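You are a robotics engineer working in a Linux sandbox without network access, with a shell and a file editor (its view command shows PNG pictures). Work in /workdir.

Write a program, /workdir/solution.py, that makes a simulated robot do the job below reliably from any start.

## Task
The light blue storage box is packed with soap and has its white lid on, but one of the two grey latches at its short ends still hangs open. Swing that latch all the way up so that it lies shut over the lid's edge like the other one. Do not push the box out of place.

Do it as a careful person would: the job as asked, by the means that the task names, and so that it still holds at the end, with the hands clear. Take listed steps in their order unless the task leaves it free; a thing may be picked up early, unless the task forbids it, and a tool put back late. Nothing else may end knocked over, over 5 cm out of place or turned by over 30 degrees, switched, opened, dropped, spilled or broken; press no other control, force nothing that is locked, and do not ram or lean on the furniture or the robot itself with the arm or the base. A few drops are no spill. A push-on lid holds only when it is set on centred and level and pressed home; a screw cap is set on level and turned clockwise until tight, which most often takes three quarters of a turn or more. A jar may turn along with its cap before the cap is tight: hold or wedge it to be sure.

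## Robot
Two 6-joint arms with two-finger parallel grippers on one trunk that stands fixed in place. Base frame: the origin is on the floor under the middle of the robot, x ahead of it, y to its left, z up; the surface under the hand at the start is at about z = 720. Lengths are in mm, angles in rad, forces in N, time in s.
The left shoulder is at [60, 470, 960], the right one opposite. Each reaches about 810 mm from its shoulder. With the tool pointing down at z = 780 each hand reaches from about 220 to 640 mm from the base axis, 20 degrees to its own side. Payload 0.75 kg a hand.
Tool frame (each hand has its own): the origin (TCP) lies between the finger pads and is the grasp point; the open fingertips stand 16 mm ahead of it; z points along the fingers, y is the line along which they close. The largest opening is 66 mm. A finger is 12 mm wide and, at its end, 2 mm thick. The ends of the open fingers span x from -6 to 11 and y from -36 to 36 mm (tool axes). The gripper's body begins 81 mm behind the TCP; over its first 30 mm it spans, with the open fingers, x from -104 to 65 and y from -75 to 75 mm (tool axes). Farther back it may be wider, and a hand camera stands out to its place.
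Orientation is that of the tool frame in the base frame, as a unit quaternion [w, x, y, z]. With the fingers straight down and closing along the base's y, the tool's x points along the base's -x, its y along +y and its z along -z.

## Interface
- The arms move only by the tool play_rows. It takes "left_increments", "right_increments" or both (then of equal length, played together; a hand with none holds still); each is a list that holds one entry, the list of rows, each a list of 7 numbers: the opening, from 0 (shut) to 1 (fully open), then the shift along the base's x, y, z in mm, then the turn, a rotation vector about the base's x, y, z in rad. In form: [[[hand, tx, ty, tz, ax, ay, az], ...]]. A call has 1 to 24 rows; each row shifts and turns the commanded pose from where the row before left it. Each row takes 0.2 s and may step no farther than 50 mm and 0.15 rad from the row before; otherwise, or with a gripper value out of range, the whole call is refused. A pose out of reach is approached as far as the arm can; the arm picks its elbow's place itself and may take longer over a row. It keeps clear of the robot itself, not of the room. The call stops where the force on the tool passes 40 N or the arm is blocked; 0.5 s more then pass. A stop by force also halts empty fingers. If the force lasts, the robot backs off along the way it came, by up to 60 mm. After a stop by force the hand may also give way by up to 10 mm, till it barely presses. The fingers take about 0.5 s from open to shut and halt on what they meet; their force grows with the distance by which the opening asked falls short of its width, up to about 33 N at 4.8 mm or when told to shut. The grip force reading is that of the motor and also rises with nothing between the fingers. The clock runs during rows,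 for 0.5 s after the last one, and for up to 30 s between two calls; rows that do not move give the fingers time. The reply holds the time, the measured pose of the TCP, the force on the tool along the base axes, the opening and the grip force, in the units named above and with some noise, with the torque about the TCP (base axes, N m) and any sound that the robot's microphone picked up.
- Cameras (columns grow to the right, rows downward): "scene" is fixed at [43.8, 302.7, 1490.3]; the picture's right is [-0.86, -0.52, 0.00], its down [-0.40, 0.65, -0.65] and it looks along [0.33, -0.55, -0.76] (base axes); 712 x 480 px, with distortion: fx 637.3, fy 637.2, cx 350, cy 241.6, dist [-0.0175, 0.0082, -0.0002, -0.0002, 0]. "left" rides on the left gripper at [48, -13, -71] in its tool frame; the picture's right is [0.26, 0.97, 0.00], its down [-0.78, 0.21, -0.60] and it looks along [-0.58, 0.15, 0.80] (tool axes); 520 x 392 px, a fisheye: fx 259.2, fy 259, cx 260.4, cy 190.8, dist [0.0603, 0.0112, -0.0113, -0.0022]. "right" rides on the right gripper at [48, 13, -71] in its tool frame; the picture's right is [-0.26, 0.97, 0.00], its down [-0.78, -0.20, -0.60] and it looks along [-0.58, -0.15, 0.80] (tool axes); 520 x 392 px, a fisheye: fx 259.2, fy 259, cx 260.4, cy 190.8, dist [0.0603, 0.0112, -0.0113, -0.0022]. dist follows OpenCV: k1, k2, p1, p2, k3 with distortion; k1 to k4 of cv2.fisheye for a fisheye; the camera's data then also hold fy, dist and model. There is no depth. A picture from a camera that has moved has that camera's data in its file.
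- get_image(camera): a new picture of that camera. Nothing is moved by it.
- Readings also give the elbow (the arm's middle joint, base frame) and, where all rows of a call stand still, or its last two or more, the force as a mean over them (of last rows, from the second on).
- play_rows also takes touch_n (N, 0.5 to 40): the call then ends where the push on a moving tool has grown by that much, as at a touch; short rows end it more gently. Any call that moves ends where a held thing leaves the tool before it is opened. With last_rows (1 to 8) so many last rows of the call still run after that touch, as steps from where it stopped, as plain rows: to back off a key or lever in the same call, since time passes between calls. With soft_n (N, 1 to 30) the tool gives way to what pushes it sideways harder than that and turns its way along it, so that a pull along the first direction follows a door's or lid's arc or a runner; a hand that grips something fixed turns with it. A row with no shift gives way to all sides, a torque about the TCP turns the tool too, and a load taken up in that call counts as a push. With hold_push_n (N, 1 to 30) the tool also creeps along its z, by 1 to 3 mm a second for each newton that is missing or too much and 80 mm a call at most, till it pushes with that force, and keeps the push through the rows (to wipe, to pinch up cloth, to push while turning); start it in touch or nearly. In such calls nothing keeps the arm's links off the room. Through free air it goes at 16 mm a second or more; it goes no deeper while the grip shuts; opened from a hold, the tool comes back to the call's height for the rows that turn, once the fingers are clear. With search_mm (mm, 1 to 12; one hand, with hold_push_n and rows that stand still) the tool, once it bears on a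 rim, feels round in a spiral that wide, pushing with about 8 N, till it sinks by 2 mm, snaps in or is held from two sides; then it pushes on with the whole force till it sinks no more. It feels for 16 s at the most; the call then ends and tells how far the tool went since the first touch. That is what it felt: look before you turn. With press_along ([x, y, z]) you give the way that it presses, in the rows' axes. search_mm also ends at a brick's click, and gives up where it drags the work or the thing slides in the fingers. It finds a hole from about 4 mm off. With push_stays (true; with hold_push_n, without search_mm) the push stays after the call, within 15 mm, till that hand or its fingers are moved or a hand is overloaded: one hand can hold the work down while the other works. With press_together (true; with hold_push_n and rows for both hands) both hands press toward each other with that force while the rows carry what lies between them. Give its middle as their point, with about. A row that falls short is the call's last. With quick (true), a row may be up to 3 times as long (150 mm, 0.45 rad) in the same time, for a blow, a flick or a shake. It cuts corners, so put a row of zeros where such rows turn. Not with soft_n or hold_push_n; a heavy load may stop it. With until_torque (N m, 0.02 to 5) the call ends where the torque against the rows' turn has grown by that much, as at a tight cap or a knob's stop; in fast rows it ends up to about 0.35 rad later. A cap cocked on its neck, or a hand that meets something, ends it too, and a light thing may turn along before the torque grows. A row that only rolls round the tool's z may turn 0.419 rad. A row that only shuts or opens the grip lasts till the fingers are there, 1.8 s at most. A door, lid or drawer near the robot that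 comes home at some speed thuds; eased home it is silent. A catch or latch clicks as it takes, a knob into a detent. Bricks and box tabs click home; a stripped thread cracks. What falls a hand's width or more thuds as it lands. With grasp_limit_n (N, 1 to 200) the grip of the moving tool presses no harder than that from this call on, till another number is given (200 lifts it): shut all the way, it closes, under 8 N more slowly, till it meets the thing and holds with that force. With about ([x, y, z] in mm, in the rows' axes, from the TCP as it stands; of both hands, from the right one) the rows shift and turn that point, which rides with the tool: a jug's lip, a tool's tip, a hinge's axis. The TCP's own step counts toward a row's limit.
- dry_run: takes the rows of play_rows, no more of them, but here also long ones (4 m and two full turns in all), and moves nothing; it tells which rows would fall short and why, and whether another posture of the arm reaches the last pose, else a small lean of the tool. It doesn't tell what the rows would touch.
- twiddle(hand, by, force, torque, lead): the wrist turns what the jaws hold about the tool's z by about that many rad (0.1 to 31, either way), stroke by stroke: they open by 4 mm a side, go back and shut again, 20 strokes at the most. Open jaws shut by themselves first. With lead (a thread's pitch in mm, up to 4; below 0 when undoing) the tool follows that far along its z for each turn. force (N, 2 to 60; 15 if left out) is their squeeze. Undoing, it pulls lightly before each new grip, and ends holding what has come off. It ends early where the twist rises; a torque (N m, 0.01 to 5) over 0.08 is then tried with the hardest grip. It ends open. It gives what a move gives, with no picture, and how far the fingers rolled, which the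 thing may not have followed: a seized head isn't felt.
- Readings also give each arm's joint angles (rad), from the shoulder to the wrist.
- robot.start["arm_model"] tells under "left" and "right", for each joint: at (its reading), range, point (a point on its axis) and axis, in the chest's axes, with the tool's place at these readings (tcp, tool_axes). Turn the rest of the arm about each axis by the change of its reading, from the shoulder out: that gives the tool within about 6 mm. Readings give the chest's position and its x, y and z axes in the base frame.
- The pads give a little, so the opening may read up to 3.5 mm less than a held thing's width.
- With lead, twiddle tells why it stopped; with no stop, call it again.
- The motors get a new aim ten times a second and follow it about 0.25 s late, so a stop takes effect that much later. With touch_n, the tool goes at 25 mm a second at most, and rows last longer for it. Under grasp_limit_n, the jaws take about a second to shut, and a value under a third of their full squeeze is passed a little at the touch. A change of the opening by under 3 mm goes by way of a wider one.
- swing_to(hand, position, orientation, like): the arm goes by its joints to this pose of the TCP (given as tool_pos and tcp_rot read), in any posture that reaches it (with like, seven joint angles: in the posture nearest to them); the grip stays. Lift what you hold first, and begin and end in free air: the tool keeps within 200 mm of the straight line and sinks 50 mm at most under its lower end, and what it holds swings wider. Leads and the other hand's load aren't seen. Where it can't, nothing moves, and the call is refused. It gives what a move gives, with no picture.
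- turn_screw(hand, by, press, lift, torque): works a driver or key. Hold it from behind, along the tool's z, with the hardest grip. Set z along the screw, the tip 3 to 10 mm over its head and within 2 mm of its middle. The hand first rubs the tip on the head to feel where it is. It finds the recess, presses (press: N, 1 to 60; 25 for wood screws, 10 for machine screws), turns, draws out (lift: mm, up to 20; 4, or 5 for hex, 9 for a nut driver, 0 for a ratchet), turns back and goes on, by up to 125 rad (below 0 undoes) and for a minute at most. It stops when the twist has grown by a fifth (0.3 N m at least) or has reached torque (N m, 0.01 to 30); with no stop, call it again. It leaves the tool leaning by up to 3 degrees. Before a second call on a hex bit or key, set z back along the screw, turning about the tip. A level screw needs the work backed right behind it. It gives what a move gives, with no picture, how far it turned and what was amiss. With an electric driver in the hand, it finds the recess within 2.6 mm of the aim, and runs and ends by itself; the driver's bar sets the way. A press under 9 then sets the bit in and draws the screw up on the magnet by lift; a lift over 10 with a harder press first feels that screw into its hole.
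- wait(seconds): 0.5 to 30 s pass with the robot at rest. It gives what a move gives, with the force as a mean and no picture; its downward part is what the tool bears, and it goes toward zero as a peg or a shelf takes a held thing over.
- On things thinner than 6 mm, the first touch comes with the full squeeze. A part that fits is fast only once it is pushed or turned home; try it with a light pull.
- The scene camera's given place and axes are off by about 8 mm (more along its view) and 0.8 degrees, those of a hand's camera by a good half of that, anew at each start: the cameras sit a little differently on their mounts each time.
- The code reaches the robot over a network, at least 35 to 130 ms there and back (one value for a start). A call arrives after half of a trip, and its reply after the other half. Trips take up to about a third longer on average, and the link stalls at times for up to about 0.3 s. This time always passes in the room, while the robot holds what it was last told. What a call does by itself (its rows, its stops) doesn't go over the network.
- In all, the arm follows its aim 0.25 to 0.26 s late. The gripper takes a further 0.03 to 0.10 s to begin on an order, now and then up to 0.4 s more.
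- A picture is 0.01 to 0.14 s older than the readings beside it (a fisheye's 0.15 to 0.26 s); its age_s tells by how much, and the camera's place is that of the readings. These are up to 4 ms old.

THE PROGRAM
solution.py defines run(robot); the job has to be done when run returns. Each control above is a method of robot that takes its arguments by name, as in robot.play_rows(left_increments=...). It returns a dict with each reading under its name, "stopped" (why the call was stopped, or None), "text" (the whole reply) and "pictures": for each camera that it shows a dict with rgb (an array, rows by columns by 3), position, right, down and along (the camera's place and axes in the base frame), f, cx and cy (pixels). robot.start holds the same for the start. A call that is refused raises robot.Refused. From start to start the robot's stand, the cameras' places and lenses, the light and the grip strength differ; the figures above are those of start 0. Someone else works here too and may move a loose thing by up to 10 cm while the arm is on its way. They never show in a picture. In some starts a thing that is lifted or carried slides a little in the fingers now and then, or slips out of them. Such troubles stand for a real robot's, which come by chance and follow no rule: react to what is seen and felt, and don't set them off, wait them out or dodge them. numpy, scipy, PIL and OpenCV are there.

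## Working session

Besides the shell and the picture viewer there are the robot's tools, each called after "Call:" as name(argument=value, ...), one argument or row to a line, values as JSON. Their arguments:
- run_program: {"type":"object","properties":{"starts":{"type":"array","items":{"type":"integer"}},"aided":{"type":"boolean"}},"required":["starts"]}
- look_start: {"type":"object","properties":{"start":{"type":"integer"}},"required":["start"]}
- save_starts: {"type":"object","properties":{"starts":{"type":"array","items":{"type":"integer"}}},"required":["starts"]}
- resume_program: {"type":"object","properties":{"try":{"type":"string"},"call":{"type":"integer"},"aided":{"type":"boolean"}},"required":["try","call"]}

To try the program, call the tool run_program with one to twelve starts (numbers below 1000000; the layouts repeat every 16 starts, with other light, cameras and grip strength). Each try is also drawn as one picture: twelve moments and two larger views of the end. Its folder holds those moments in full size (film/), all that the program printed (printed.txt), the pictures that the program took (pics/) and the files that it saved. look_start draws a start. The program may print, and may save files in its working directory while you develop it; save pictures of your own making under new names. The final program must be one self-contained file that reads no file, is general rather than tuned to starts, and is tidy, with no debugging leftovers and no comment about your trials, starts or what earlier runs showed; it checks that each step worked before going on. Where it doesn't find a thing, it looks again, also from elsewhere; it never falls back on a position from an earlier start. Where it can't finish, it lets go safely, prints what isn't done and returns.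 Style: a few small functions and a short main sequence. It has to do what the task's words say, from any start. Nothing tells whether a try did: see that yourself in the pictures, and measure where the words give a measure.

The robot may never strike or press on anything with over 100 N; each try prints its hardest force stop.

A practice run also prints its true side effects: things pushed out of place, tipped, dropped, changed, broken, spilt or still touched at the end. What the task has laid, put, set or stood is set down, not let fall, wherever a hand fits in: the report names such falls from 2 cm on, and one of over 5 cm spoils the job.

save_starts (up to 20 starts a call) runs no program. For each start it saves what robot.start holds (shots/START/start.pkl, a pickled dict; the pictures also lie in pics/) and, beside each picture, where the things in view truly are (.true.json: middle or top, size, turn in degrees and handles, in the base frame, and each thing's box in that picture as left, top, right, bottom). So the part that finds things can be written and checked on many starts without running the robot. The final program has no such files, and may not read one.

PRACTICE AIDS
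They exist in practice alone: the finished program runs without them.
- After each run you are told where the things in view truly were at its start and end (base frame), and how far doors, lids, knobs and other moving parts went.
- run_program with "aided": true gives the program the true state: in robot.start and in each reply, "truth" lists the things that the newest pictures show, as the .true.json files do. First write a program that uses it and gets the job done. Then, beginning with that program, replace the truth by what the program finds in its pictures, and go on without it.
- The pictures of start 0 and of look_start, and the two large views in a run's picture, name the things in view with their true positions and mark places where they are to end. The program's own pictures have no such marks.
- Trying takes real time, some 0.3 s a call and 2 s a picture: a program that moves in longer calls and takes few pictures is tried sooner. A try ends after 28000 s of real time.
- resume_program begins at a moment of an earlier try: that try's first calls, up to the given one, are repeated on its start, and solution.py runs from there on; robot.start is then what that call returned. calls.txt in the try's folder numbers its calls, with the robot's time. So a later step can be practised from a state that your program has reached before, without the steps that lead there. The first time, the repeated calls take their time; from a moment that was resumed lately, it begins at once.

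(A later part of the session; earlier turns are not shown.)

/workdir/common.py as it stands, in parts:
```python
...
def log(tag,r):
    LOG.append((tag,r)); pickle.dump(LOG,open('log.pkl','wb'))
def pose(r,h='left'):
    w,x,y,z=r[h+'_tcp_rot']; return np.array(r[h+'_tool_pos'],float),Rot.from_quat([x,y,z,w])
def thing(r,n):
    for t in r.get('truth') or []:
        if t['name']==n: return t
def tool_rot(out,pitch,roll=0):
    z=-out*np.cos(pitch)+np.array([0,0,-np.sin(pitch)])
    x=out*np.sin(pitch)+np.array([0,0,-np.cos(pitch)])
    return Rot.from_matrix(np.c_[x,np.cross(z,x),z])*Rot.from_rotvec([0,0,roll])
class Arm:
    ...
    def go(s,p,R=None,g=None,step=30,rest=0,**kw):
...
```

Call:
run_program(
  starts=[1],
  aided=true,
)

```text
start 1: the program ran to its end; ended at 19 s after 25 calls; force stops 0; side effects: none; picture: runs/002_start1/film.png
truly, at the start (base frame, mm): blue box right latch middle [431.0, -29.0, 831.0], turned to 168.0 degrees (shut 0.0, open 168.0); box lid middle [497.0, -170.0, 870.0], turned 115.0 degrees; lid carry handle middle [520.0, -159.0, 877.0], turned to -0.0 degrees (shut 0.0, open 90.0); storage box middle [497.0, -170.0, 795.0], turned 115.0 degrees; blue box left latch middle [566.0, -318.0, 860.0], turned to 0.0 degrees (shut 0.0, open 168.0); soap pack middle [400.0, 400.0, 736.0], turned 90.0 degrees
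truly, at the end (base frame, mm): blue box right latch middle [431.0, -29.0, 831.0], turned to 168.0 degrees (shut 0.0, open 168.0); lid carry handle middle [520.0, -159.0, 877.0], turned to -0.0 degrees (shut 0.0, open 90.0); box lid middle [497.0, -170.0, 870.0], turned 115.0 degrees; soap pack middle [645.0, 5.0, 740.0], turned 80.0 degrees; storage box middle [497.0, -170.0, 795.0], turned 115.0 degrees; soap pack middle [695.0, -53.0, 770.0], turned 68.0 degrees; soap pack middle [715.0, 39.0, 734.0], turned 96.0 degrees; soap pack middle [655.0, -125.0, 737.0], turned 91.0 degrees; soap pack middle [679.0, -142.0, 772.0], turned 160.0 degrees; soap pack middle [724.0, -95.0, 734.0], turned 94.0 degrees; blue box left latch middle [566.0, -318.0, 860.0], turned to 0.0 degrees (shut 0.0, open 168.0); soap pack middle [400.0, 400.0, 736.0], turned 90.0 degrees; twin soap pack middle [813.0, 1.0, 751.0], turned 56.0 degrees; soap pack middle [671.0, -266.0, 742.0], turned 103.0 degrees; soap pack middle [817.0, -132.0, 737.0], turned -89.0 degrees
truly, parts that move: blue box right latch turns from 0 (shut) to 168 (open) degrees: 168 at the start, 168 to 168 on the way, 168 at the end; lid carry handle turns from 0 (shut) to 90 (open) degrees: -0 at the start, -0 to -0 on the way, -0 at the end; blue box left latch turns from 0 (shut) to 168 (open) degrees: 0 at the start, 0 to 0 on the way, 0 at the end
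ne
t 4.8 cmd [387.7  63.6 906. ] err [ -2.8   3.  -13. ] [ 0.9  2.1 -0.8] F [11.4, -12.8, -3.1] w 66.0 []
b {'name': 'blue box right latch', 'centre': [431.0, -29.0, 831.0], 'handles': [[433.0, -32.0, 821.0]], 'moves': 'turns', 'axis': [-0.91, -0.42, 0.0], 'pivot': [430.0, -27.0, 846.0], 'now': 168.0, 'shut_open': [0.0, 168.0]} None
t 6.8 cmd [387.7  63.6 846. ] err [-0.7  0.5  6. ] [-0.4  0.1 -1. ] F [2.0, -3.0, 6.1] w 66.0 []
c {'name': 'blue box right latch', 'centre': [431.0, -29.0, 831.0], 'handles': [[433.0, -32.0, 821.0]], 'moves': 'turns', 'axis': [-0.91, -0.42, 0.0], 'pivot': [430.0, -27.0, 846.0], 'now': 168.0, 'shut_open': [0.0, 168.0]} None
t 8.3 cmd [406.8  22.8 836. ] err [-2.1  3.5  1.9] [-0.2  0.3 -0.8] F [-9.0, 9.9, 5.4] w 66.0 []
d {'name': 'blue box right latch', 'centre': [431.0, -29.0, 831.0], 'handles': [[433.0, -32.0, 821.0]], 'moves': 'turns', 'axis': [-0.91, -0.42, 0.0], 'pivot': [430.0, -27.0, 846.0], 'now': 168.0, 'shut_open': [0.0, 168.0]} None
t 10.3 cmd [406.8  22.8 836. ] err [-1.2  3.   2.2] [-0.1  0.5 -0.5] F [-5.2, 6.8, 6.3] w 0.0 []
e {'name': 'blue box right latch', 'centre': [431.0, -29.0, 831.0], 'handles': [[433.0, -32.0, 821.0]], 'moves': 'turns', 'axis': [-0.91, -0.42, 0.0], 'pivot': [430.0, -27.0, 846.0], 'now': 168.0, 'shut_open': [0.0, 168.0]} None
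t 12.0 cmd [406.8  22.8 826. ] err [-1.4 -0.   4.9] [-0.1  0.4 -1. ] F [1.4, -2.8, 5.7] w 0.0 []
f {'name': 'blue box right latch', 'centre': [431.0, -29.0, 831.0], 'handles': [[433.0, -32.0, 821.0]], 'moves': 'turns', 'axis': [-0.91, -0.42, 0.0], 'pivot': [430.0, -27.0, 846.0], 'now': 168.0, 'shut_open': [0.0, 168.0]} None
t 13.9 cmd [404.6  27.4 846. ] err [ -5.3   7.1 -20. ] [ 1.3  2.  -0.7] F [0.8, -1.0, -8.7] w 66.0 []
t 16.4 cmd [452.1  44.  846. ] err [-3.4  2.3  0.9] [ 0.2  1.4 -0.8] F [-18.4, 10.0, 3.4] w 66.0 []
g {'name': 'blue box right latch', 'centre': [431.0, -29.0, 831.0], 'handles': [[433.0, -32.0, 821.0]], 'moves': 'turns', 'axis': [-0.91, -0.42, 0.0], 'pivot': [430.0, -27.0, 846.0], 'now': 168.0, 'shut_open': [0.0, 168.0]} None
t 17.9 cmd [452.1  44.  846. ] err [-3.   3.9  1.1] [0.4 1.4 2.7] F [-24.9, 15.3, 4.4] w 0.0 []
t 18.6 cmd [471.7  25.5 856. ] err [-22.3  22.1  -8.2] [0.5 1.3 2.5] F [-24.0, 16.1, 3.2] w 0.0 []
h {'name': 'blue box right latch', 'centre': [431.0, -29.0, 831.0], 'handles': [[433.0, -32.0, 821.0]], 'moves': 'turns', 'axis': [-0.91, -0.42, 0.0], 'pivot': [430.0, -27.0, 846.0], 'now': 168.0, 'shut_open': [0.0, 168.0]} None
taken
```

```bash
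cd /workdir; ls -R runs/002_start1; head -50 runs/002_start1/printed.txt; cat runs/002_start1/calls.txt | cut -c1-250
```

```text
runs/002_start1:
calls.txt
film
film.png
log.pkl
pics
printed.txt
solution.py

runs/002_start1/film:
00_0s.png
01_7s.png
02_7s.png
03_7s.png
04_8s.png
05_10s.png
06_10s.png
07_12s.png
08_17s.png
09_19s.png
10_19s.png
11_19s.png

runs/002_start1/pics:
000_left.json
000_left.png
000_right.json
000_right.png
000_scene.json
000_scene.png
002_left.json
002_left.png
004_left.json
004_left.png
007_left.json
007_left.png
008_scene.json
008_scene.png
010_left.json
010_left.png
011_scene.json
011_scene.png
013_left.json
013_left.png
014_scene.json
014_scene.png
016_left.json
016_left.png
017_scene.json
017_scene.png
020_left.json
020_left.png
021_scene.json
021_scene.png
024_left.json
024_left.png
025_scene.json
025_scene.png
026_left.json
026_left.png
t 3.1 cmd [387.7  63.6 996. ] err [-2.1  2.7  0.5] [ 0.1  1.1 -0.3] F [-12.8, 14.2, -5.0] w 66.0 []
time_s: 3.1
left_tool_pos: [385.6, 66.3, 996.5]
left_tcp_rot: [0.065, 0.537, 0.84, -0.051]
left_contact_force: [-12.8, 14.2, -5.0]
left_mean force: [-12.29, 13.54, -4.29]
left_ft_torque: [0.34, 0.16, 0.0]
left_width: 66.0
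left_grasp_force: 0.0
left_joint angles: [0.869, 0.468, 0.0, 1.127, 0.059, 1.393, -0.274]
left_elbow: [181.0, 325.9, 1201.1]
right_tool_pos: [309.3, -172.7, 1056.7]
right_tcp_rot: [-0.003, -0.001, 1.0, -0.004]
right_contact_force: [-1.2, -0.7, -0.3]
right_mean force: [-0.07, -1.16, -0.73]
right_ft_torque: [0.14, 0.02, 0.06]
right_width: 66.0
right_grasp_force: 0.0
right_joint angles: [0.873, 0.103, 0.0, 1.454, 0.002, 1.595, 0.871]
right_elbow: [118.1, -401.1, 1251.9]
left joints allow a turn about the tool's z of: [2.793, -3.316]
chest position: [0.0, -0.1, 960.3]
chest axes: [[1.0, 0.0, 0.0], [0.0, 1.0, 0.0], [0.0, 0.0, 1.0]] dict_keys(['stopped', 'text', 'time_s', 'left_tool_pos', 'left_tcp_rot', 'left_contact_force', 'left_mean force', 'left_ft_torque', 'left_width', 'left_grasp_force', 'left_joint angles', 'left_elbow', 'right_tool_pos', 'right_tcp_rot', 'right_contact_force', 'right_mean force', 'right_ft_torque', 'right_width', 'right_grasp_force', 'right_joint angles', 'right_elbow', "left joints allow a turn about the tool's z of", 'chest position', 'chest axes', 'truth', 'pictures'])
a {'name': 'blue box right latch', 'centre': [431.0, -29.0, 831.0], 'handles': [[433.0, -32.0, 821.0]], 'moves': 'turns', 'axis': [-0.91, -0.42, 0.0], 'pivot': [430.0, -27.0, 846.0], 'now': 168.0, 'shut_open': [0.0, 168.0]} None
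t 4.8 cmd [387.7  63.6 906. ] err [ -2.8   3.  -13. ] [ 0.9  2.1 -0.8] F [11.4, -12.8, -3.1] w 66.0 []
b {'name': 'blue box right latch', 'centre': [431.0, -29.0, 831.0], 'handles': [[433.0, -32.0, 821.0]], 'moves': 'turns', 'axis': [-0.91, -0.42, 0.0], 'pivot': [430.0, -27.0, 846.0], 'now': 168.0, 'shut_open': [0.0, 168.0]} None
t 6.8 cmd [387.7  63.6 846. ] err [-0.7  0.5  6. ] [-0.4  0.1 -1. ] F [2.0, -3.0, 6.1] w 66.0 []
c {'name': 'blue box right latch', 'centre': [431.0, -29.0, 831.0], 'handles': [[433.0, -32.0, 821.0]], 'moves': 'turns', 'axis': [-0.91, -0.42, 0.0], 'pivot': [430.0, -27.0, 846.0], 'now': 168.0, 'shut_open': [0.0, 168.0]} None
t 8.3 cmd [406.8  22.8 836. ] err [-2.1  3.5  1.9] [-0.2  0.3 -0.8] F [-9.0, 9.9, 5.4] w 66.0 []
d {'name': 'blue box right latch', 'centre': [431.0, -29.0, 831.0], 'handles': [[433.0, -32.0, 821.0]], 'moves': 'turns', 'axis': [-0.91, -0.42, 0.0], 'pivot': [430.0, -27.0, 846.0], 'now': 168.0, 'shut_open': [0.0, 168.0]} None
t 10.3 cmd [406.8  22.8 836. ] err [-1.2  3.   2.2] [-0.1  0.5 -0.5] F [-5.2, 6.8, 6.3] w 0.0 []
e {'name': 'blue box right latch', 'centre': [431.0, -29.0, 831.0], 'handles': [[433.0, -32.0, 821.0]], 'moves': 'turns', 'axis': [-0.91, -0.42, 0.0], 'pivot': [430.0, -27.0, 846.0], 'now': 168.0, 'shut_open': [0.0, 168.0]} None
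t 12.0 cmd [406.8  22.8 826. ] err [-1.4 -0.   4.9] [-0.1  0.4 -1. ] F [1.4, -2.8, 5.7] w 0.0 []
f {'name': 'blue box right latch', 'centre': [431.0, -29.0, 831.0], 'handles': [[433.0, -32.0, 821.0]], 'moves': 'turns', 'axis': [-0.91, -0.42, 0.0], 'pivot': [430.0, -27.0, 846.0], 'now': 168.0, 'shut_open': [0.0, 168.0]} None
t 13.9 cmd [404.6  27.4 846. ] err [ -5.3   7.1 -20. ] [ 1.3  2.  -0.7] F [0.8, -1.0, -8.7] w 66.0 []
t 16.4 cmd [452.1  44.  846. ] err [-3.4  2.3  0.9] [ 0.2  1.4 -0.8] F [-18.4, 10.0, 3.4] w 66.0 []
g {'name': 'blue box right latch', 'centre': [431.0, -29.0, 831.0], 'handles': [[433.0, -32.0, 821.0]], 'moves': 'turns', 'axis': [-0.91, -0.42, 0.0], 'pivot': [430.0, -27.0, 846.0], 'now': 168.0, 'shut_open': [0.0, 168.0]} None
t 17.9 cmd [452.1  44.  846. ] err [-3.   3.9  1.1] [0.4 1.4 2.7] F [-24.9, 15.3, 4.4] w 0.0 []
t 18.6 cmd [471.7  25.5 856. ] err [-22.3  22.1  -8.2] [0.5 1.3 2.5] F [-24.0, 16.1, 3.2] w 0.0 []
h {'name': 'blue box right latch', 'centre': [431.0, -29.0, 831.0], 'handles': [[433.0, -32.0, 821.0]], 'moves': 'turns', 'axis': [-0.91, -0.42, 0.0], 'pivot': [430.0, -27.0, 846.0], 'now': 168.0, 'shut_open': [0.0, 168.0]} None
taken
1 3.1 s play_rows
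2 3.1 s get_image
3 4.8 s play_rows
4 4.9 s get_image
5 6.8 s play_rows
6 6.9 s get_image
7 6.9 s get_image
8 8.3 s play_rows
9 8.3 s get_image
10 8.4 s get_image
11 10.3 s play_rows
12 10.4 s get_image
13 10.4 s get_image
14 12.0 s play_rows
15 12.1 s get_image
16 12.1 s get_image
17 13.9 s play_rows
18 16.4 s play_rows
19 16.4 s get_image
20 16.5 s get_image
21 17.9 s play_rows
22 18.6 s play_rows
23 18.7 s get_image
24 18.8 s get_image
25 18.8 s get_image
```

View /workdir/runs/002_start1/film.png

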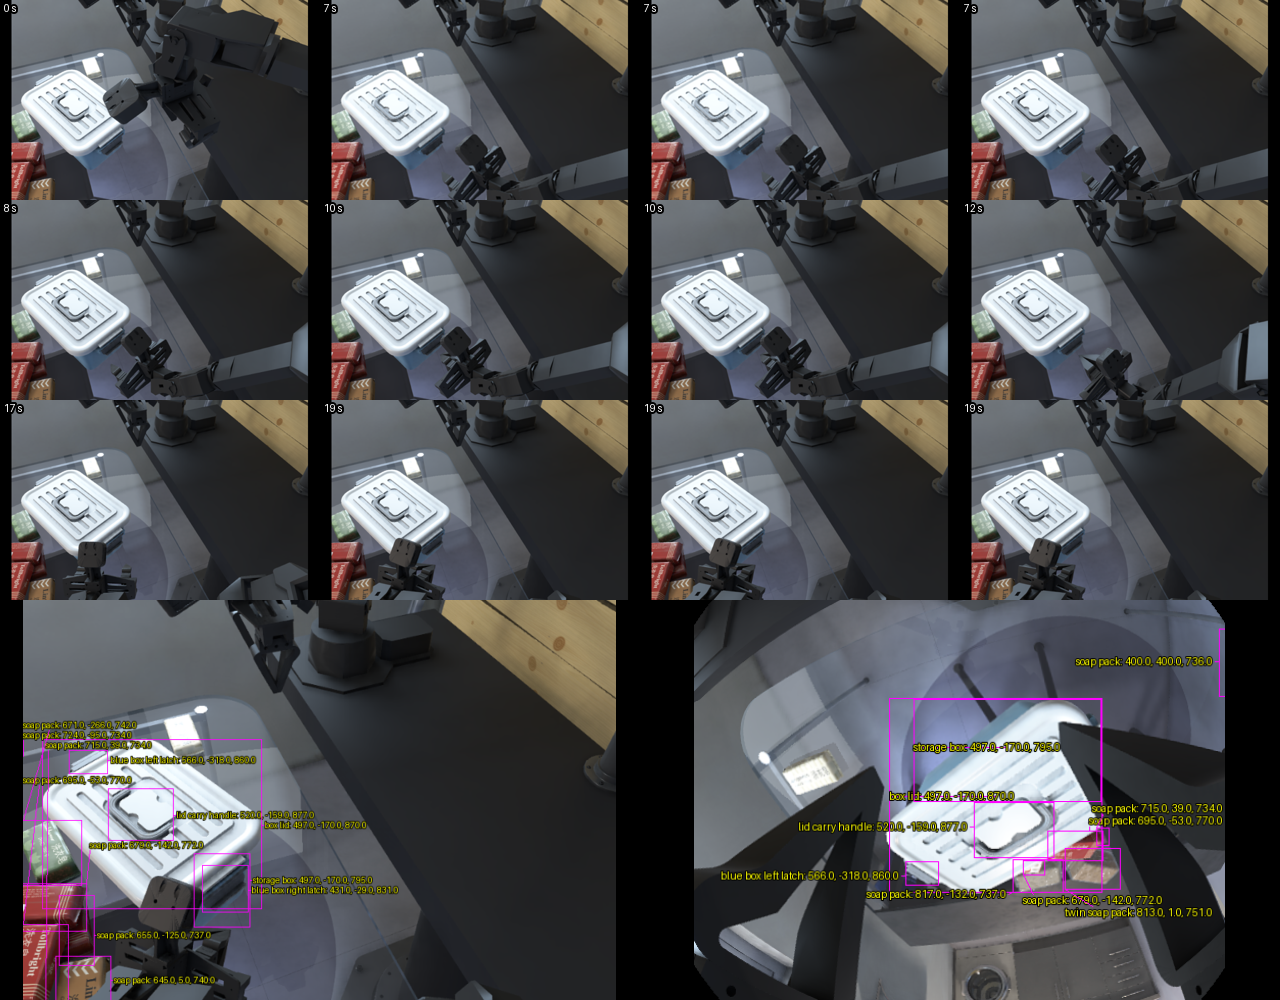

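```bash
cd /workdir; cat > sheet.py <<'E'
import sys,pickle,cv2,numpy as np
run=sys.argv[1]; tags=sys.argv[2].split(','); cols=int(sys.argv[3]) if len(sys.argv)>3 else 3
sc=float(sys.argv[4]) if len(sys.argv)>4 else 1
L=pickle.load(open(f'runs/{run}/log.pkl','rb')); ims=[]
for t,r in L:
    if (t in tags or tags==['all']) and 'left' in r.get('pictures',{}):
        im=np.ascontiguousarray(r['pictures']['left']['rgb'][::-1,::-1,::-1]); im=cv2.resize(im,None,fx=sc,fy=sc,interpolation=cv2.INTER_CUBIC if sc>1 else cv2.INTER_AREA)
        cv2.putText(im,t,(10,25),0,.7,(0,255,255),2); ims.append(im)
while len(ims)%cols: ims.append(0*ims[0])
cv2.imwrite('v/z.png',np.vstack([np.hstack(ims[i:i+cols]) for i in range(0,len(ims),cols)]))
E
python3 sheet.py 002_start1 start,a,b,c,d,e,f,g,h
```

```text
(no output)
```

View /workdir/v/z.png

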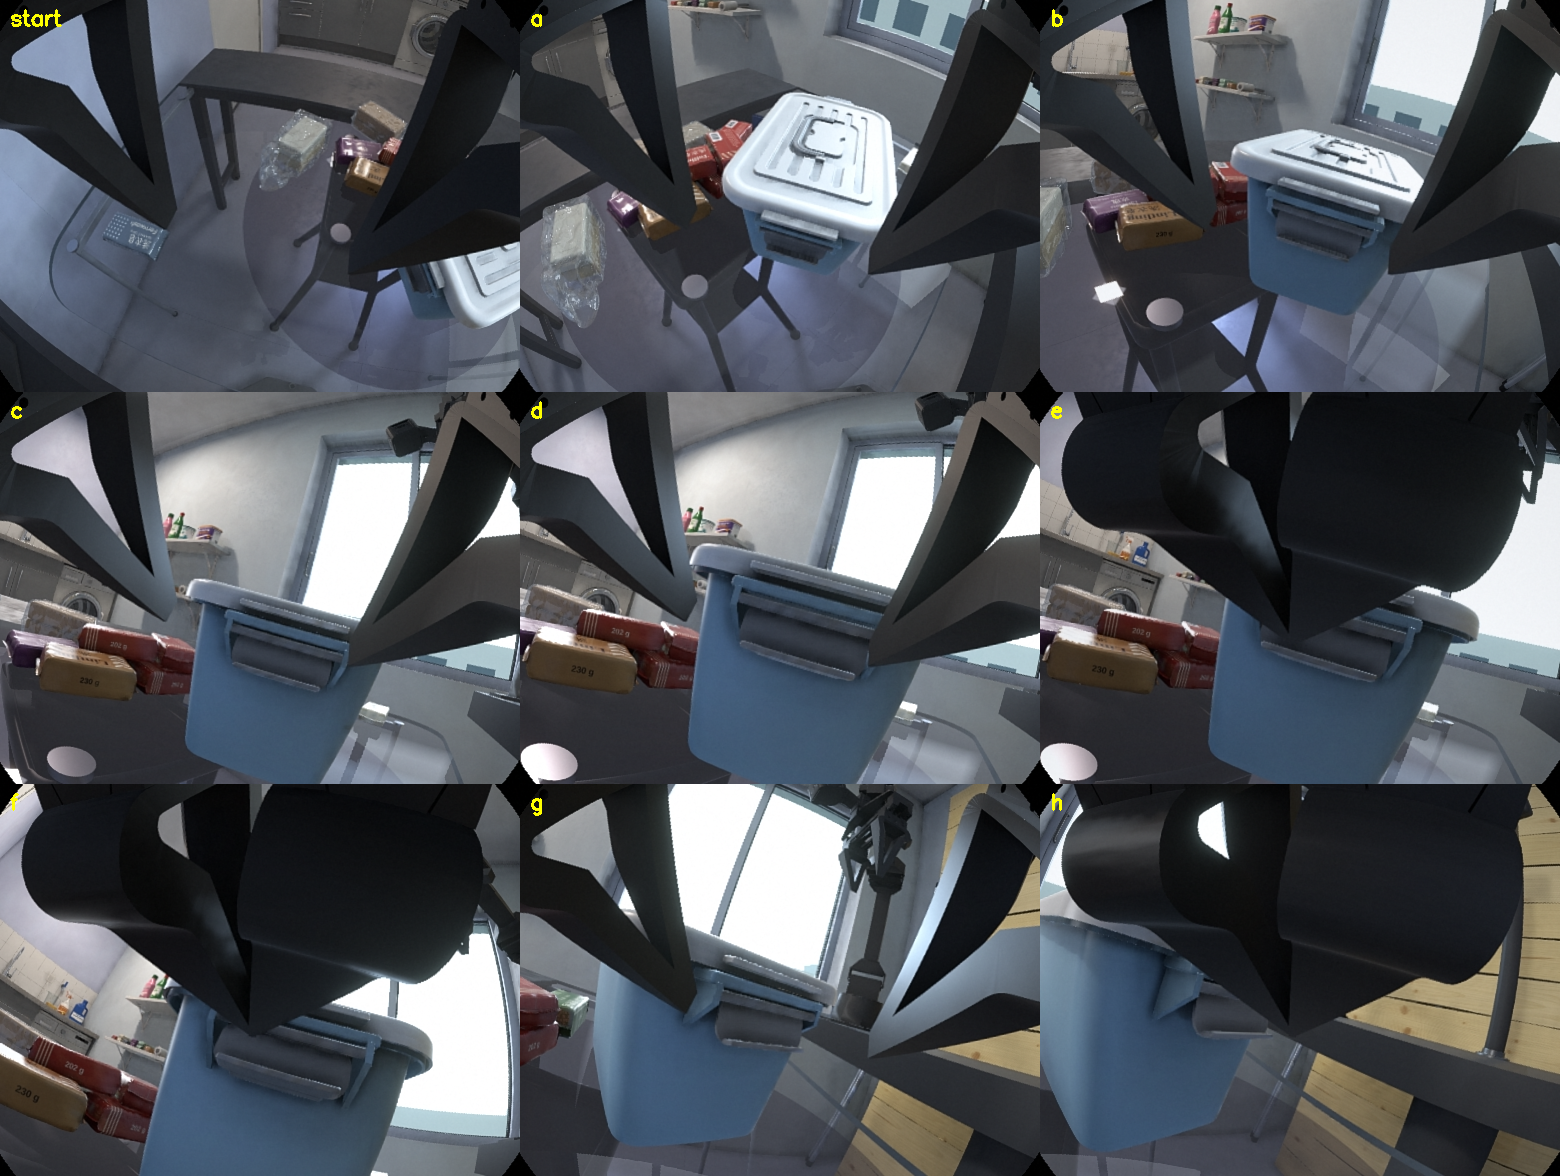

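```bash
cd /workdir; python3 -c "
import pickle,cv2,numpy as np
L=dict(pickle.load(open('runs/002_start1/log.pkl','rb')));ims=[]
for t,c in [('b',(280,215)),('d',(290,235)),('g',(240,220)),('h',(180,215)),('f',(250,280)),('a',(280,220))]:
    im=np.ascontiguousarray(L[t]['pictures']['left']['rgb'][::-1,::-1,::-1])
    im=cv2.getRectSubPix(im,(190,120),c); im=(255*(im/255.)**0.6).astype(np.uint8)
    ims.append(cv2.resize(im,None,fx=4,fy=4,interpolation=cv2.INTER_CUBIC))
cv2.imwrite('v/z.png',np.vstack([np.hstack(ims[i:i+2]) for i in (0,2,4)]))
print(L['b'].keys()); print({k:v for k,v in L['b']['pictures']['left'].items() if k!='rgb'}); print(L['b']['truth'][:3])
"
```

```text
dict_keys(['stopped', 'text', 'taken', 'truth', 'pictures'])
{'position': array([340.9, 134.3, 926.5]), 'right': array([ 0.7906,  0.5896, -0.165 ]), 'down': array([ 0.3402, -0.1989,  0.9191]), 'along': array([ 0.509 , -0.7828, -0.3578]), 'f': 259.2, 'cx': 260.4, 'cy': 190.8, 'fy': 259.0, 'dist': array([ 0.0603,  0.0112, -0.0113, -0.0022]), 'model': 'fisheye', 'age_s': 0.196}
[{'name': 'blue box right latch', 'centre': [431.0, -29.0, 831.0], 'handles': [[433.0, -32.0, 821.0]], 'moves': 'turns', 'axis': [-0.91, -0.42, 0.0], 'pivot': [430.0, -27.0, 846.0], 'now': 168.0, 'shut_open': [0.0, 168.0]}, {'name': 'box lid', 'centre': [497.0, -170.0, 870.0], 'size': [322.0, 200.0, 21.0], 'yaw': 115.0, 'tilt': 0, 'foot_top_z': [859.0, 880.0]}, {'name': 'lid carry handle', 'centre': [520.0, -159.0, 877.0], 'handles': [[529.0, -155.0, 877.0]], 'moves': 'turns', 'axis': [0.42, -0.91, 0.0], 'pivot': [497.0, -170.0, 877.0], 'now': -0.0, 'shut_open': [0.0, 90.0]}]
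```

View /workdir/v/z.png

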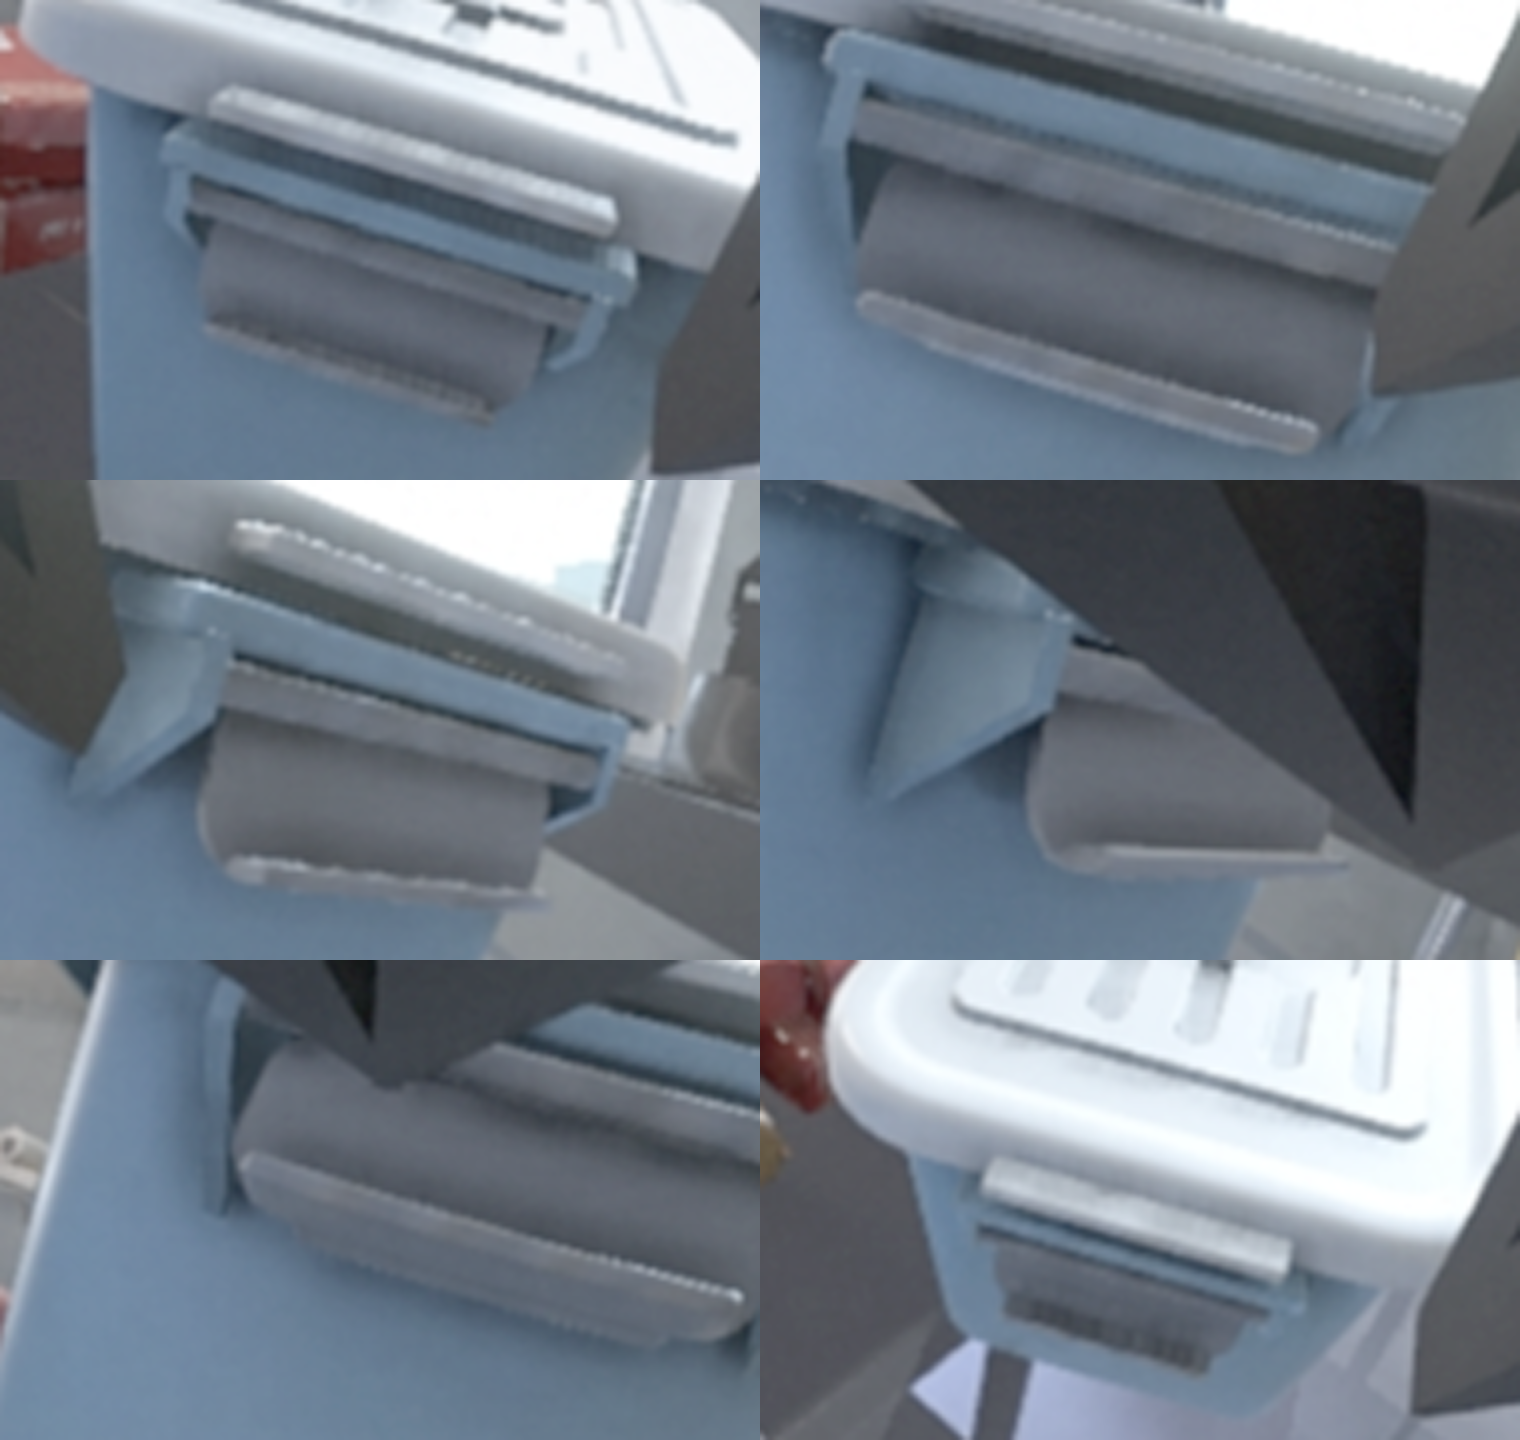

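```bash
cd /workdir; cat > main.py <<'E'
def run(robot):
    L=thing(robot.start,'blue box right latch'); lid=thing(robot.start,'box lid')
    y=np.radians(lid['yaw']); out=np.array([np.cos(y),np.sin(y),0]); up=np.array([0,0,1.]); side=np.cross(up,out)
    B=np.array([out,side,up])
    P=np.array(L['pivot']); a=Arm(robot); log('start',robot.start)
    TIP=np.array([-6,0,16.])
    def shot(tag,scene=False):
        r=robot.get_image(camera='left'); r['last']=a.r; log(tag,r)
        if scene: log(tag+'s',robot.get_image(camera='scene'))
        return r
    def tip(u,z,pitch=15,pic=None,**kw):
        R=tool_rot(out,np.radians(pitch))
        r=a.go(P+out*u+up*z-R.apply(TIP),R,**kw)
        p,Rm=pose(r)
        if pic: shot(pic)
        l=thing(r,'blue box right latch'); b=thing(r,'box lid')
        print('   aim',u,z,'tip',(B@(p+Rm.apply(TIP)-P)).round(1),'latch',l and l['now'],b and (b['centre'],b['yaw'],b['tilt']),[x for x in r['text'].split('\n') if not x.startswith(('left','right','chest','time'))])
    tip(80,20,30,rest=2,pic='a')
    tip(50,-20,rest=2,pic='b')
    tip(50,-40,rest=2,pic='c',g=.5)
    tip(20,-40,rest=2,g=0.35,pic='d')
    tip(-10,-40,rest=2,pic='e')
    for i,(u,z) in enumerate([(-10,-35),(-10,-30),(-10,-25),(-8,-20),(-4,-16),(0,-13),(5,-10),(10,-6),(14,0),(16,6),(16,12),(16,18),(14,24),(10,28),(6,30),(2,30),(-2,30)]):
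        tip(u,z,rest=1,pic=f's{i}')
    tip(50,30,rest=2)
    tip(70,30,30,rest=2,g=1,pic='end')
E
cat common.py main.py > solution.py
```

```text
(no output)
```

Call:
run_program(
  starts=[5],
  aided=true,
)

```text
start 5: the program ran to its end; ended at 28 s after 47 calls; force stops 0; side effects: none; picture: runs/003_start5/film.png
truly, at the start (base frame, mm): blue box right latch middle [381.0, -29.0, 831.0], turned to 168.0 degrees (shut 0.0, open 168.0); box lid middle [447.0, -170.0, 870.0], turned 115.0 degrees; lid carry handle middle [470.0, -159.0, 877.0], turned to -0.0 degrees (shut 0.0, open 90.0); storage box middle [447.0, -170.0, 795.0], turned 115.0 degrees; blue box left latch middle [516.0, -318.0, 860.0], turned to 0.0 degrees (shut 0.0, open 168.0); soap pack middle [629.0, -142.0, 772.0], turned 160.0 degrees; soap pack middle [605.0, -125.0, 737.0], turned 91.0 degrees; clear plastic bag middle [607.0, 178.0, 755.0]; soap pack middle [621.0, -267.0, 742.0], turned 103.0 degrees; soap pack middle [350.0, 400.0, 736.0], turned 90.0 degrees; bare soap bar middle [639.0, 166.0, 764.0], turned 160.0 degrees; soap pack middle [645.0, -53.0, 770.0], turned 67.0 degrees; bare soap bar middle [639.0, 165.0, 735.0], turned 159.0 degrees; soap pack middle [595.0, 5.0, 740.0], turned 80.0 degrees; soap pack middle [674.0, -95.0, 734.0], turned 94.0 degrees; soap pack middle [702.0, -212.0, 737.0], turned 114.0 degrees
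truly, at the end (base frame, mm): blue box right latch middle [381.0, -29.0, 831.0], turned to 168.0 degrees (shut 0.0, open 168.0); box lid middle [447.0, -170.0, 870.0], turned 115.0 degrees; lid carry handle middle [470.0, -159.0, 877.0], turned to -0.0 degrees (shut 0.0, open 90.0); storage box middle [447.0, -170.0, 795.0], turned 115.0 degrees; blue box left latch middle [516.0, -318.0, 860.0], turned to 0.0 degrees (shut 0.0, open 168.0); soap pack middle [629.0, -142.0, 772.0], turned 160.0 degrees; soap pack middle [605.0, -125.0, 737.0], turned 91.0 degrees; soap pack middle [621.0, -267.0, 742.0], turned 103.0 degrees; clear plastic bag middle [607.0, 178.0, 755.0]; soap pack middle [595.0, 5.0, 740.0], turned 80.0 degrees; soap pack middle [645.0, -53.0, 770.0], turned 67.0 degrees; bare soap bar middle [639.0, 166.0, 764.0], turned 160.0 degrees; bare soap bar middle [639.0, 165.0, 735.0], turned 159.0 degrees; soap pack middle [674.0, -95.0, 734.0], turned 94.0 degrees; soap pack middle [702.0, -212.0, 737.0], turned 114.0 degrees; soap pack middle [350.0, -490.0, 735.0], turned 90.0 degrees
truly, parts that move: blue box right latch turns from 0 (shut) to 168 (open) degrees: 168 at the start, 168 to 168 on the way, 168 at the end; lid carry handle turns from 0 (shut) to 90 (open) degrees: -0 at the start, -0 to -0 on the way, -0 at the end; blue box left latch turns from 0 (shut) to 168 (open) degrees: 0 at the start, 0 to 0 on the way, 0 at the end
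 -13 tip [ 54.1 -23.9  41.1] latch 168.0 ([447.0, -170.0, 870.0], 115.0, 0) []
t 15.3 cmd [370.7  -7.1 834.3] err [-2.9 56.7 62.2] [22.2 22.7 13.6] F [8.5, -13.3, -6.1] w 23.0 []
   aim 5 -10 tip [ 59.5 -24.7  43.2] latch 168.0 ([447.0, -170.0, 870.0], 115.0, 0) []
t 16.3 cmd [368.6  -2.5 838.3] err [-2.9 55.6 62.8] [22.2 22.7 13.6] F [10.3, -12.0, -7.9] w 23.0 []
   aim 10 -6 tip [ 63.5 -24.3  47.8] latch 168.0 ([447.0, -170.0, 870.0], 115.0, 0) []
t 17.3 cmd [366.9   1.1 844.3] err [-3.2 56.3 63.6] [22.1 22.6 13.6] F [9.2, -12.1, -7.6] w 23.0 []
   aim 14 0 tip [ 68.3 -24.3  54.7] latch 168.0 ([447.0, -170.0, 870.0], 115.0, 0) []
t 18.4 cmd [366.1   2.9 850.3] err [-3.5 55.8 63.7] [22.1 22.5 13.5] F [8.5, -11.3, -7.2] w 23.0 []
   aim 16 6 tip [ 69.9 -23.8  60.8] latch 168.0 ([447.0, -170.0, 870.0], 115.0, 0) []
t 19.4 cmd [366.1   2.9 856.3] err [-4.4 58.  61.9] [22.3 22.7 13.7] F [5.1, -7.1, -8.2] w 23.0 []
   aim 16 12 tip [ 72.3 -23.9  64.9] latch 168.0 ([447.0, -170.0, 870.0], 115.0, 0) []
t 20.4 cmd [366.1   2.9 862.3] err [-5.6 59.6 59.7] [22.6 22.9 13.6] F [1.4, -2.5, -9.4] w 23.0 []
   aim 16 18 tip [ 74.3 -23.5  68.6] latch 168.0 ([447.0, -170.0, 870.0], 115.0, 0) []
t 21.4 cmd [366.9   1.1 868.3] err [-5.8 60.4 58.1] [22.9 23.  13.5] F [-1.2, 0.3, -10.2] w 23.0 []
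   aim 14 24 tip [ 73.2 -23.6  72.9] latch 168.0 ([447.0, -170.0, 870.0], 115.0, 0) []
t 22.4 cmd [368.6  -2.5 872.3] err [-4.3 61.  60.3] [22.6 22.9 13.8] F [-2.0, 1.9, -9.7] w 23.0 []
   aim 10 28 tip [ 69.1 -25.3  79.2] latch 168.0 ([447.0, -170.0, 870.0], 115.0, 0) []
t 23.4 cmd [370.3  -6.1 874.3] err [-4.8 59.9 64.7] [22.2 22.6 13.8] F [-2.4, 4.7, -6.4] w 23.0 []
   aim 6 30 tip [ 64.3 -24.4  85.7] latch 168.0 ([447.0, -170.0, 870.0], 115.0, 0) []
t 24.4 cmd [372.   -9.8 874.3] err [-4.5 59.4 71.2] [21.5 22.2 13.7] F [-5.7, 9.0, -3.3] w 23.0 []
   aim 2 30 tip [ 59.5 -24.5  92.5] latch 168.0 ([447.0, -170.0, 870.0], 115.0, 0) []
t 25.5 cmd [373.7 -13.4 874.3] err [-4.5 59.4 75.2] [21.1 22.  13.7] F [-8.8, 12.2, -0.5] w 23.0 []
   aim -2 30 tip [ 55.5 -24.5  96.6] latch 168.0 ([447.0, -170.0, 870.0], 115.0, 0) []
t 26.9 cmd [351.7  33.7 874.3] err [-4.5 55.4 64.7] [22.2 22.8 13.7] F [8.8, -13.8, -2.1] w 23.0 []
   aim 50 30 tip [104.  -22.7  85.7] latch 168.0 ([447.0, -170.0, 870.0], 115.0, 0) []
t 28.4 cmd [343.3  51.7 878.8] err [-4.3 59.3 63.7] [24.1 19.3 16.1] F [0.0, 2.0, -9.4] w 66.0 []
   aim 70 30 tip [129.8 -24.5  85.5] latch 168.0 ([447.0, -170.0, 870.0], 115.0, 0) []
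```

```bash
cd /workdir; head -12 runs/003_start5/printed.txt
```

```text
t 2.8 cmd [339.1  60.8 868.8] err [11.2 29.3 39.8] [ 8.6 13.8 14.5] F [2.8, 0.8, 3.7] w 66.0 []
   aim 80 20 tip [103.4 -25.9  55.7] latch 168.0 ([447.0, -170.0, 870.0], 115.0, 0) []
t 3.5 cmd [351.7  33.7 824.3] err [-1.5 54.6 82.8] [20.6 21.6 13.1] F [1.5, 0.3, 2.7] w 66.0 []
   aim 50 -20 tip [101.7 -25.   54.4] latch 168.0 ([447.0, -170.0, 870.0], 115.0, 0) []
t 5.1 cmd [351.7  33.7 804.3] err [-0.1 55.8 83.8] [20.5 21.4 13.7] F [-1.2, -2.6, 1.7] w 33.0 []
   aim 50 -40 tip [102.3 -27.   35.4] latch 168.0 ([447.0, -170.0, 870.0], 115.0, 0) []
t 6.3 cmd [364.4   6.5 804.3] err [-4.7 61.8 74.8] [20.8 21.8 13.6] F [-6.5, 11.2, 5.3] w 23.0 []
   aim 20 -40 tip [ 79.7 -25.3  26.3] latch 168.0 ([447.0, -170.0, 870.0], 115.0, 0) []
t 8.3 cmd [377.  -20.6 804.3] err [-4.5 61.1 74. ] [20.5 22.2 13.8] F [-9.9, 8.6, 6.3] w 23.0 []
   aim -10 -40 tip [ 49.1 -25.2  25.5] latch 168.0 ([447.0, -170.0, 870.0], 115.0, 0) []
t 9.3 cmd [377.  -20.6 809.3] err [-5.3 62.2 67.7] [21.5 22.6 13.9] F [-7.2, 4.6, -0.1] w 23.0 []
   aim -10 -35 tip [ 50.5 -24.9  23.9] latch 168.0 ([447.0, -170.0, 870.0], 115.0, 0) []
```

```bash
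cd /workdir; python3 -c "
import pickle
L=dict(pickle.load(open('runs/003_start5/log.pkl','rb')))
for t in 'ab': print(L[t]['last']['text'], L[t]['last']['stopped'], list(L[t]['last']))
"
```

```text
time_s: 2.8
left_tool_pos: [350.3, 90.1, 908.6]
left_tcp_rot: [0.326, 0.364, 0.846, -0.212]
left_contact_force: [2.8, 0.8, 3.7]
left_ft_torque: [0.07, 0.26, -0.19]
left_width: 66.0
left_grasp_force: 0.0
left_joint angles: [0.892, 0.171, 0.0, 2.117, 0.843, 0.087, -0.735]
left_elbow: [129.0, 385.0, 1246.0]
left hand out of reach, approached as far as the arm can: row 10 (row 10: the arm can't take that pose from this posture; short by 6.0 mm and 0.052 rad)
right_tool_pos: [399.3, -193.8, 994.8]
right_tcp_rot: [-0.004, -0.001, 1.0, -0.003]
right_contact_force: [-3.3, -3.4, -2.0]
right_ft_torque: [0.27, -0.17, 0.05]
right_width: 66.0
right_grasp_force: 0.1
right_joint angles: [0.682, 0.288, 0.0, 1.405, 0.002, 1.461, 0.679]
right_elbow: [170.1, -380.0, 1230.9]
left joints allow a turn about the tool's z of: [2.269, -4.014]
chest position: [0.0, 0.0, 960.0]
chest axes: [[1.0, 0.0, 0.0], [0.0, 1.0, 0.0], [0.0, 0.0, 1.0]] None ['stopped', 'text', 'time_s', 'left_tool_pos', 'left_tcp_rot', 'left_contact_force', 'left_ft_torque', 'left_width', 'left_grasp_force', 'left_joint angles', 'left_elbow', 'left hand out of reach, approached as far as the arm can', 'right_tool_pos', 'right_tcp_rot', 'right_contact_force', 'right_ft_torque', 'right_width', 'right_grasp_force', 'right_joint angles', 'right_elbow', "left joints allow a turn about the tool's z of", 'chest position', 'chest axes', 'truth', 'pictures']
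time_s: 3.5
left_tool_pos: [350.2, 88.3, 907.1]
left_tcp_rot: [0.33, 0.364, 0.844, -0.217]
left_contact_force: [1.5, 0.3, 2.7]
left_ft_torque: [0.02, 0.27, -0.26]
left_width: 66.0
left_grasp_force: 0.1
left_joint angles: [0.89, 0.178, 0.0, 2.124, 1.154, 0.079, -1.049]
left_elbow: [129.8, 383.1, 1244.9]
left hand out of reach, approached as far as the arm can: row 1 (row 1: the arm can't take that pose from this posture; short by 15.0 mm and 0.07 rad)
right_tool_pos: [399.3, -193.8, 994.8]
right_tcp_rot: [-0.004, -0.001, 1.0, -0.003]
right_contact_force: [-4.0, -2.9, -2.5]
right_ft_torque: [0.24, -0.14, 0.04]
right_width: 66.0
right_grasp_force: 0.0
right_joint angles: [0.682, 0.288, 0.0, 1.405, 0.002, 1.463, 0.679]
right_elbow: [170.1, -380.0, 1230.9]
left joints allow a turn about the tool's z of: [2.094, -4.363]
chest position: [0.0, 0.0, 960.0]
chest axes: [[1.0, 0.0, 0.0], [0.0, 1.0, 0.0], [0.0, 0.0, 1.0]] None ['stopped', 'text', 'time_s', 'left_tool_pos', 'left_tcp_rot', 'left_contact_force', 'left_ft_torque', 'left_width', 'left_grasp_force', 'left_joint angles', 'left_elbow', 'left hand out of reach, approached as far as the arm can', 'right_tool_pos', 'right_tcp_rot', 'right_contact_force', 'right_ft_torque', 'right_width', 'right_grasp_force', 'right_joint angles', 'right_elbow', "left joints allow a turn about the tool's z of", 'chest position', 'chest axes', 'truth', 'pictures']
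```

```bash
cd /workdir; cat >> common.py <<'E'
    def swing(s,p,R):
        q=list(s.r[s.h+'_joint angles']); q[4:]=[0,-0.8,0]
        x,y,z,w=R.as_quat()
        s.r=s.robot.swing_to(hand=s.h,position=[float(v) for v in p],orientation=[float(v) for v in (w,x,y,z)],like=q)
        s.p=np.array(p,float);s.R=R
        mp,mR=pose(s.r,s.h)
        print('swing t',s.r['time_s'],'err',(mp-s.p).round(1),np.degrees((mR*R.inv()).as_rotvec()).round(1),s.r[s.h+'_joint angles'],notes(s.r))
def notes(r):
    return [x for x in r['text'].split('\n') if not x.startswith(('left_','right_','chest','time','left joints'))]
E
sed -i 's/\[x for x in r\[.text.\].*$/notes(r))/' main.py
sed -i "s/    tip(80,20,30,rest=2,pic='a')/    a.swing(P+out*100+up*100,tool_rot(out,np.radians(15))); shot('0'); tip(80,20,15,rest=2,pic='a')/; s/tip(70,30,30,/tip(70,30,15,/" main.py
cat common.py main.py > solution.py; tail -22 main.py
```

```text
    P=np.array(L['pivot']); a=Arm(robot); log('start',robot.start)
    TIP=np.array([-6,0,16.])
    def shot(tag,scene=False):
        r=robot.get_image(camera='left'); r['last']=a.r; log(tag,r)
        if scene: log(tag+'s',robot.get_image(camera='scene'))
        return r
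    def tip(u,z,pitch=15,pic=None,**kw):
        R=tool_rot(out,np.radians(pitch))
        r=a.go(P+out*u+up*z-R.apply(TIP),R,**kw)
        p,Rm=pose(r)
        if pic: shot(pic)
        l=thing(r,'blue box right latch'); b=thing(r,'box lid')
        print('   aim',u,z,'tip',(B@(p+Rm.apply(TIP)-P)).round(1),'latch',l and l['now'],b and (b['centre'],b['yaw'],b['tilt']),notes(r))
    a.swing(P+out*100+up*100,tool_rot(out,np.radians(15))); shot('0'); tip(80,20,15,rest=2,pic='a')
    tip(50,-20,rest=2,pic='b')
    tip(50,-40,rest=2,pic='c',g=.5)
    tip(20,-40,rest=2,g=0.35,pic='d')
    tip(-10,-40,rest=2,pic='e')
    for i,(u,z) in enumerate([(-10,-35),(-10,-30),(-10,-25),(-8,-20),(-4,-16),(0,-13),(5,-10),(10,-6),(14,0),(16,6),(16,12),(16,18),(14,24),(10,28),(6,30),(2,30),(-2,30)]):
        tip(u,z,rest=1,pic=f's{i}')
    tip(50,30,rest=2)
    tip(70,30,15,rest=2,g=1,pic='end')
```

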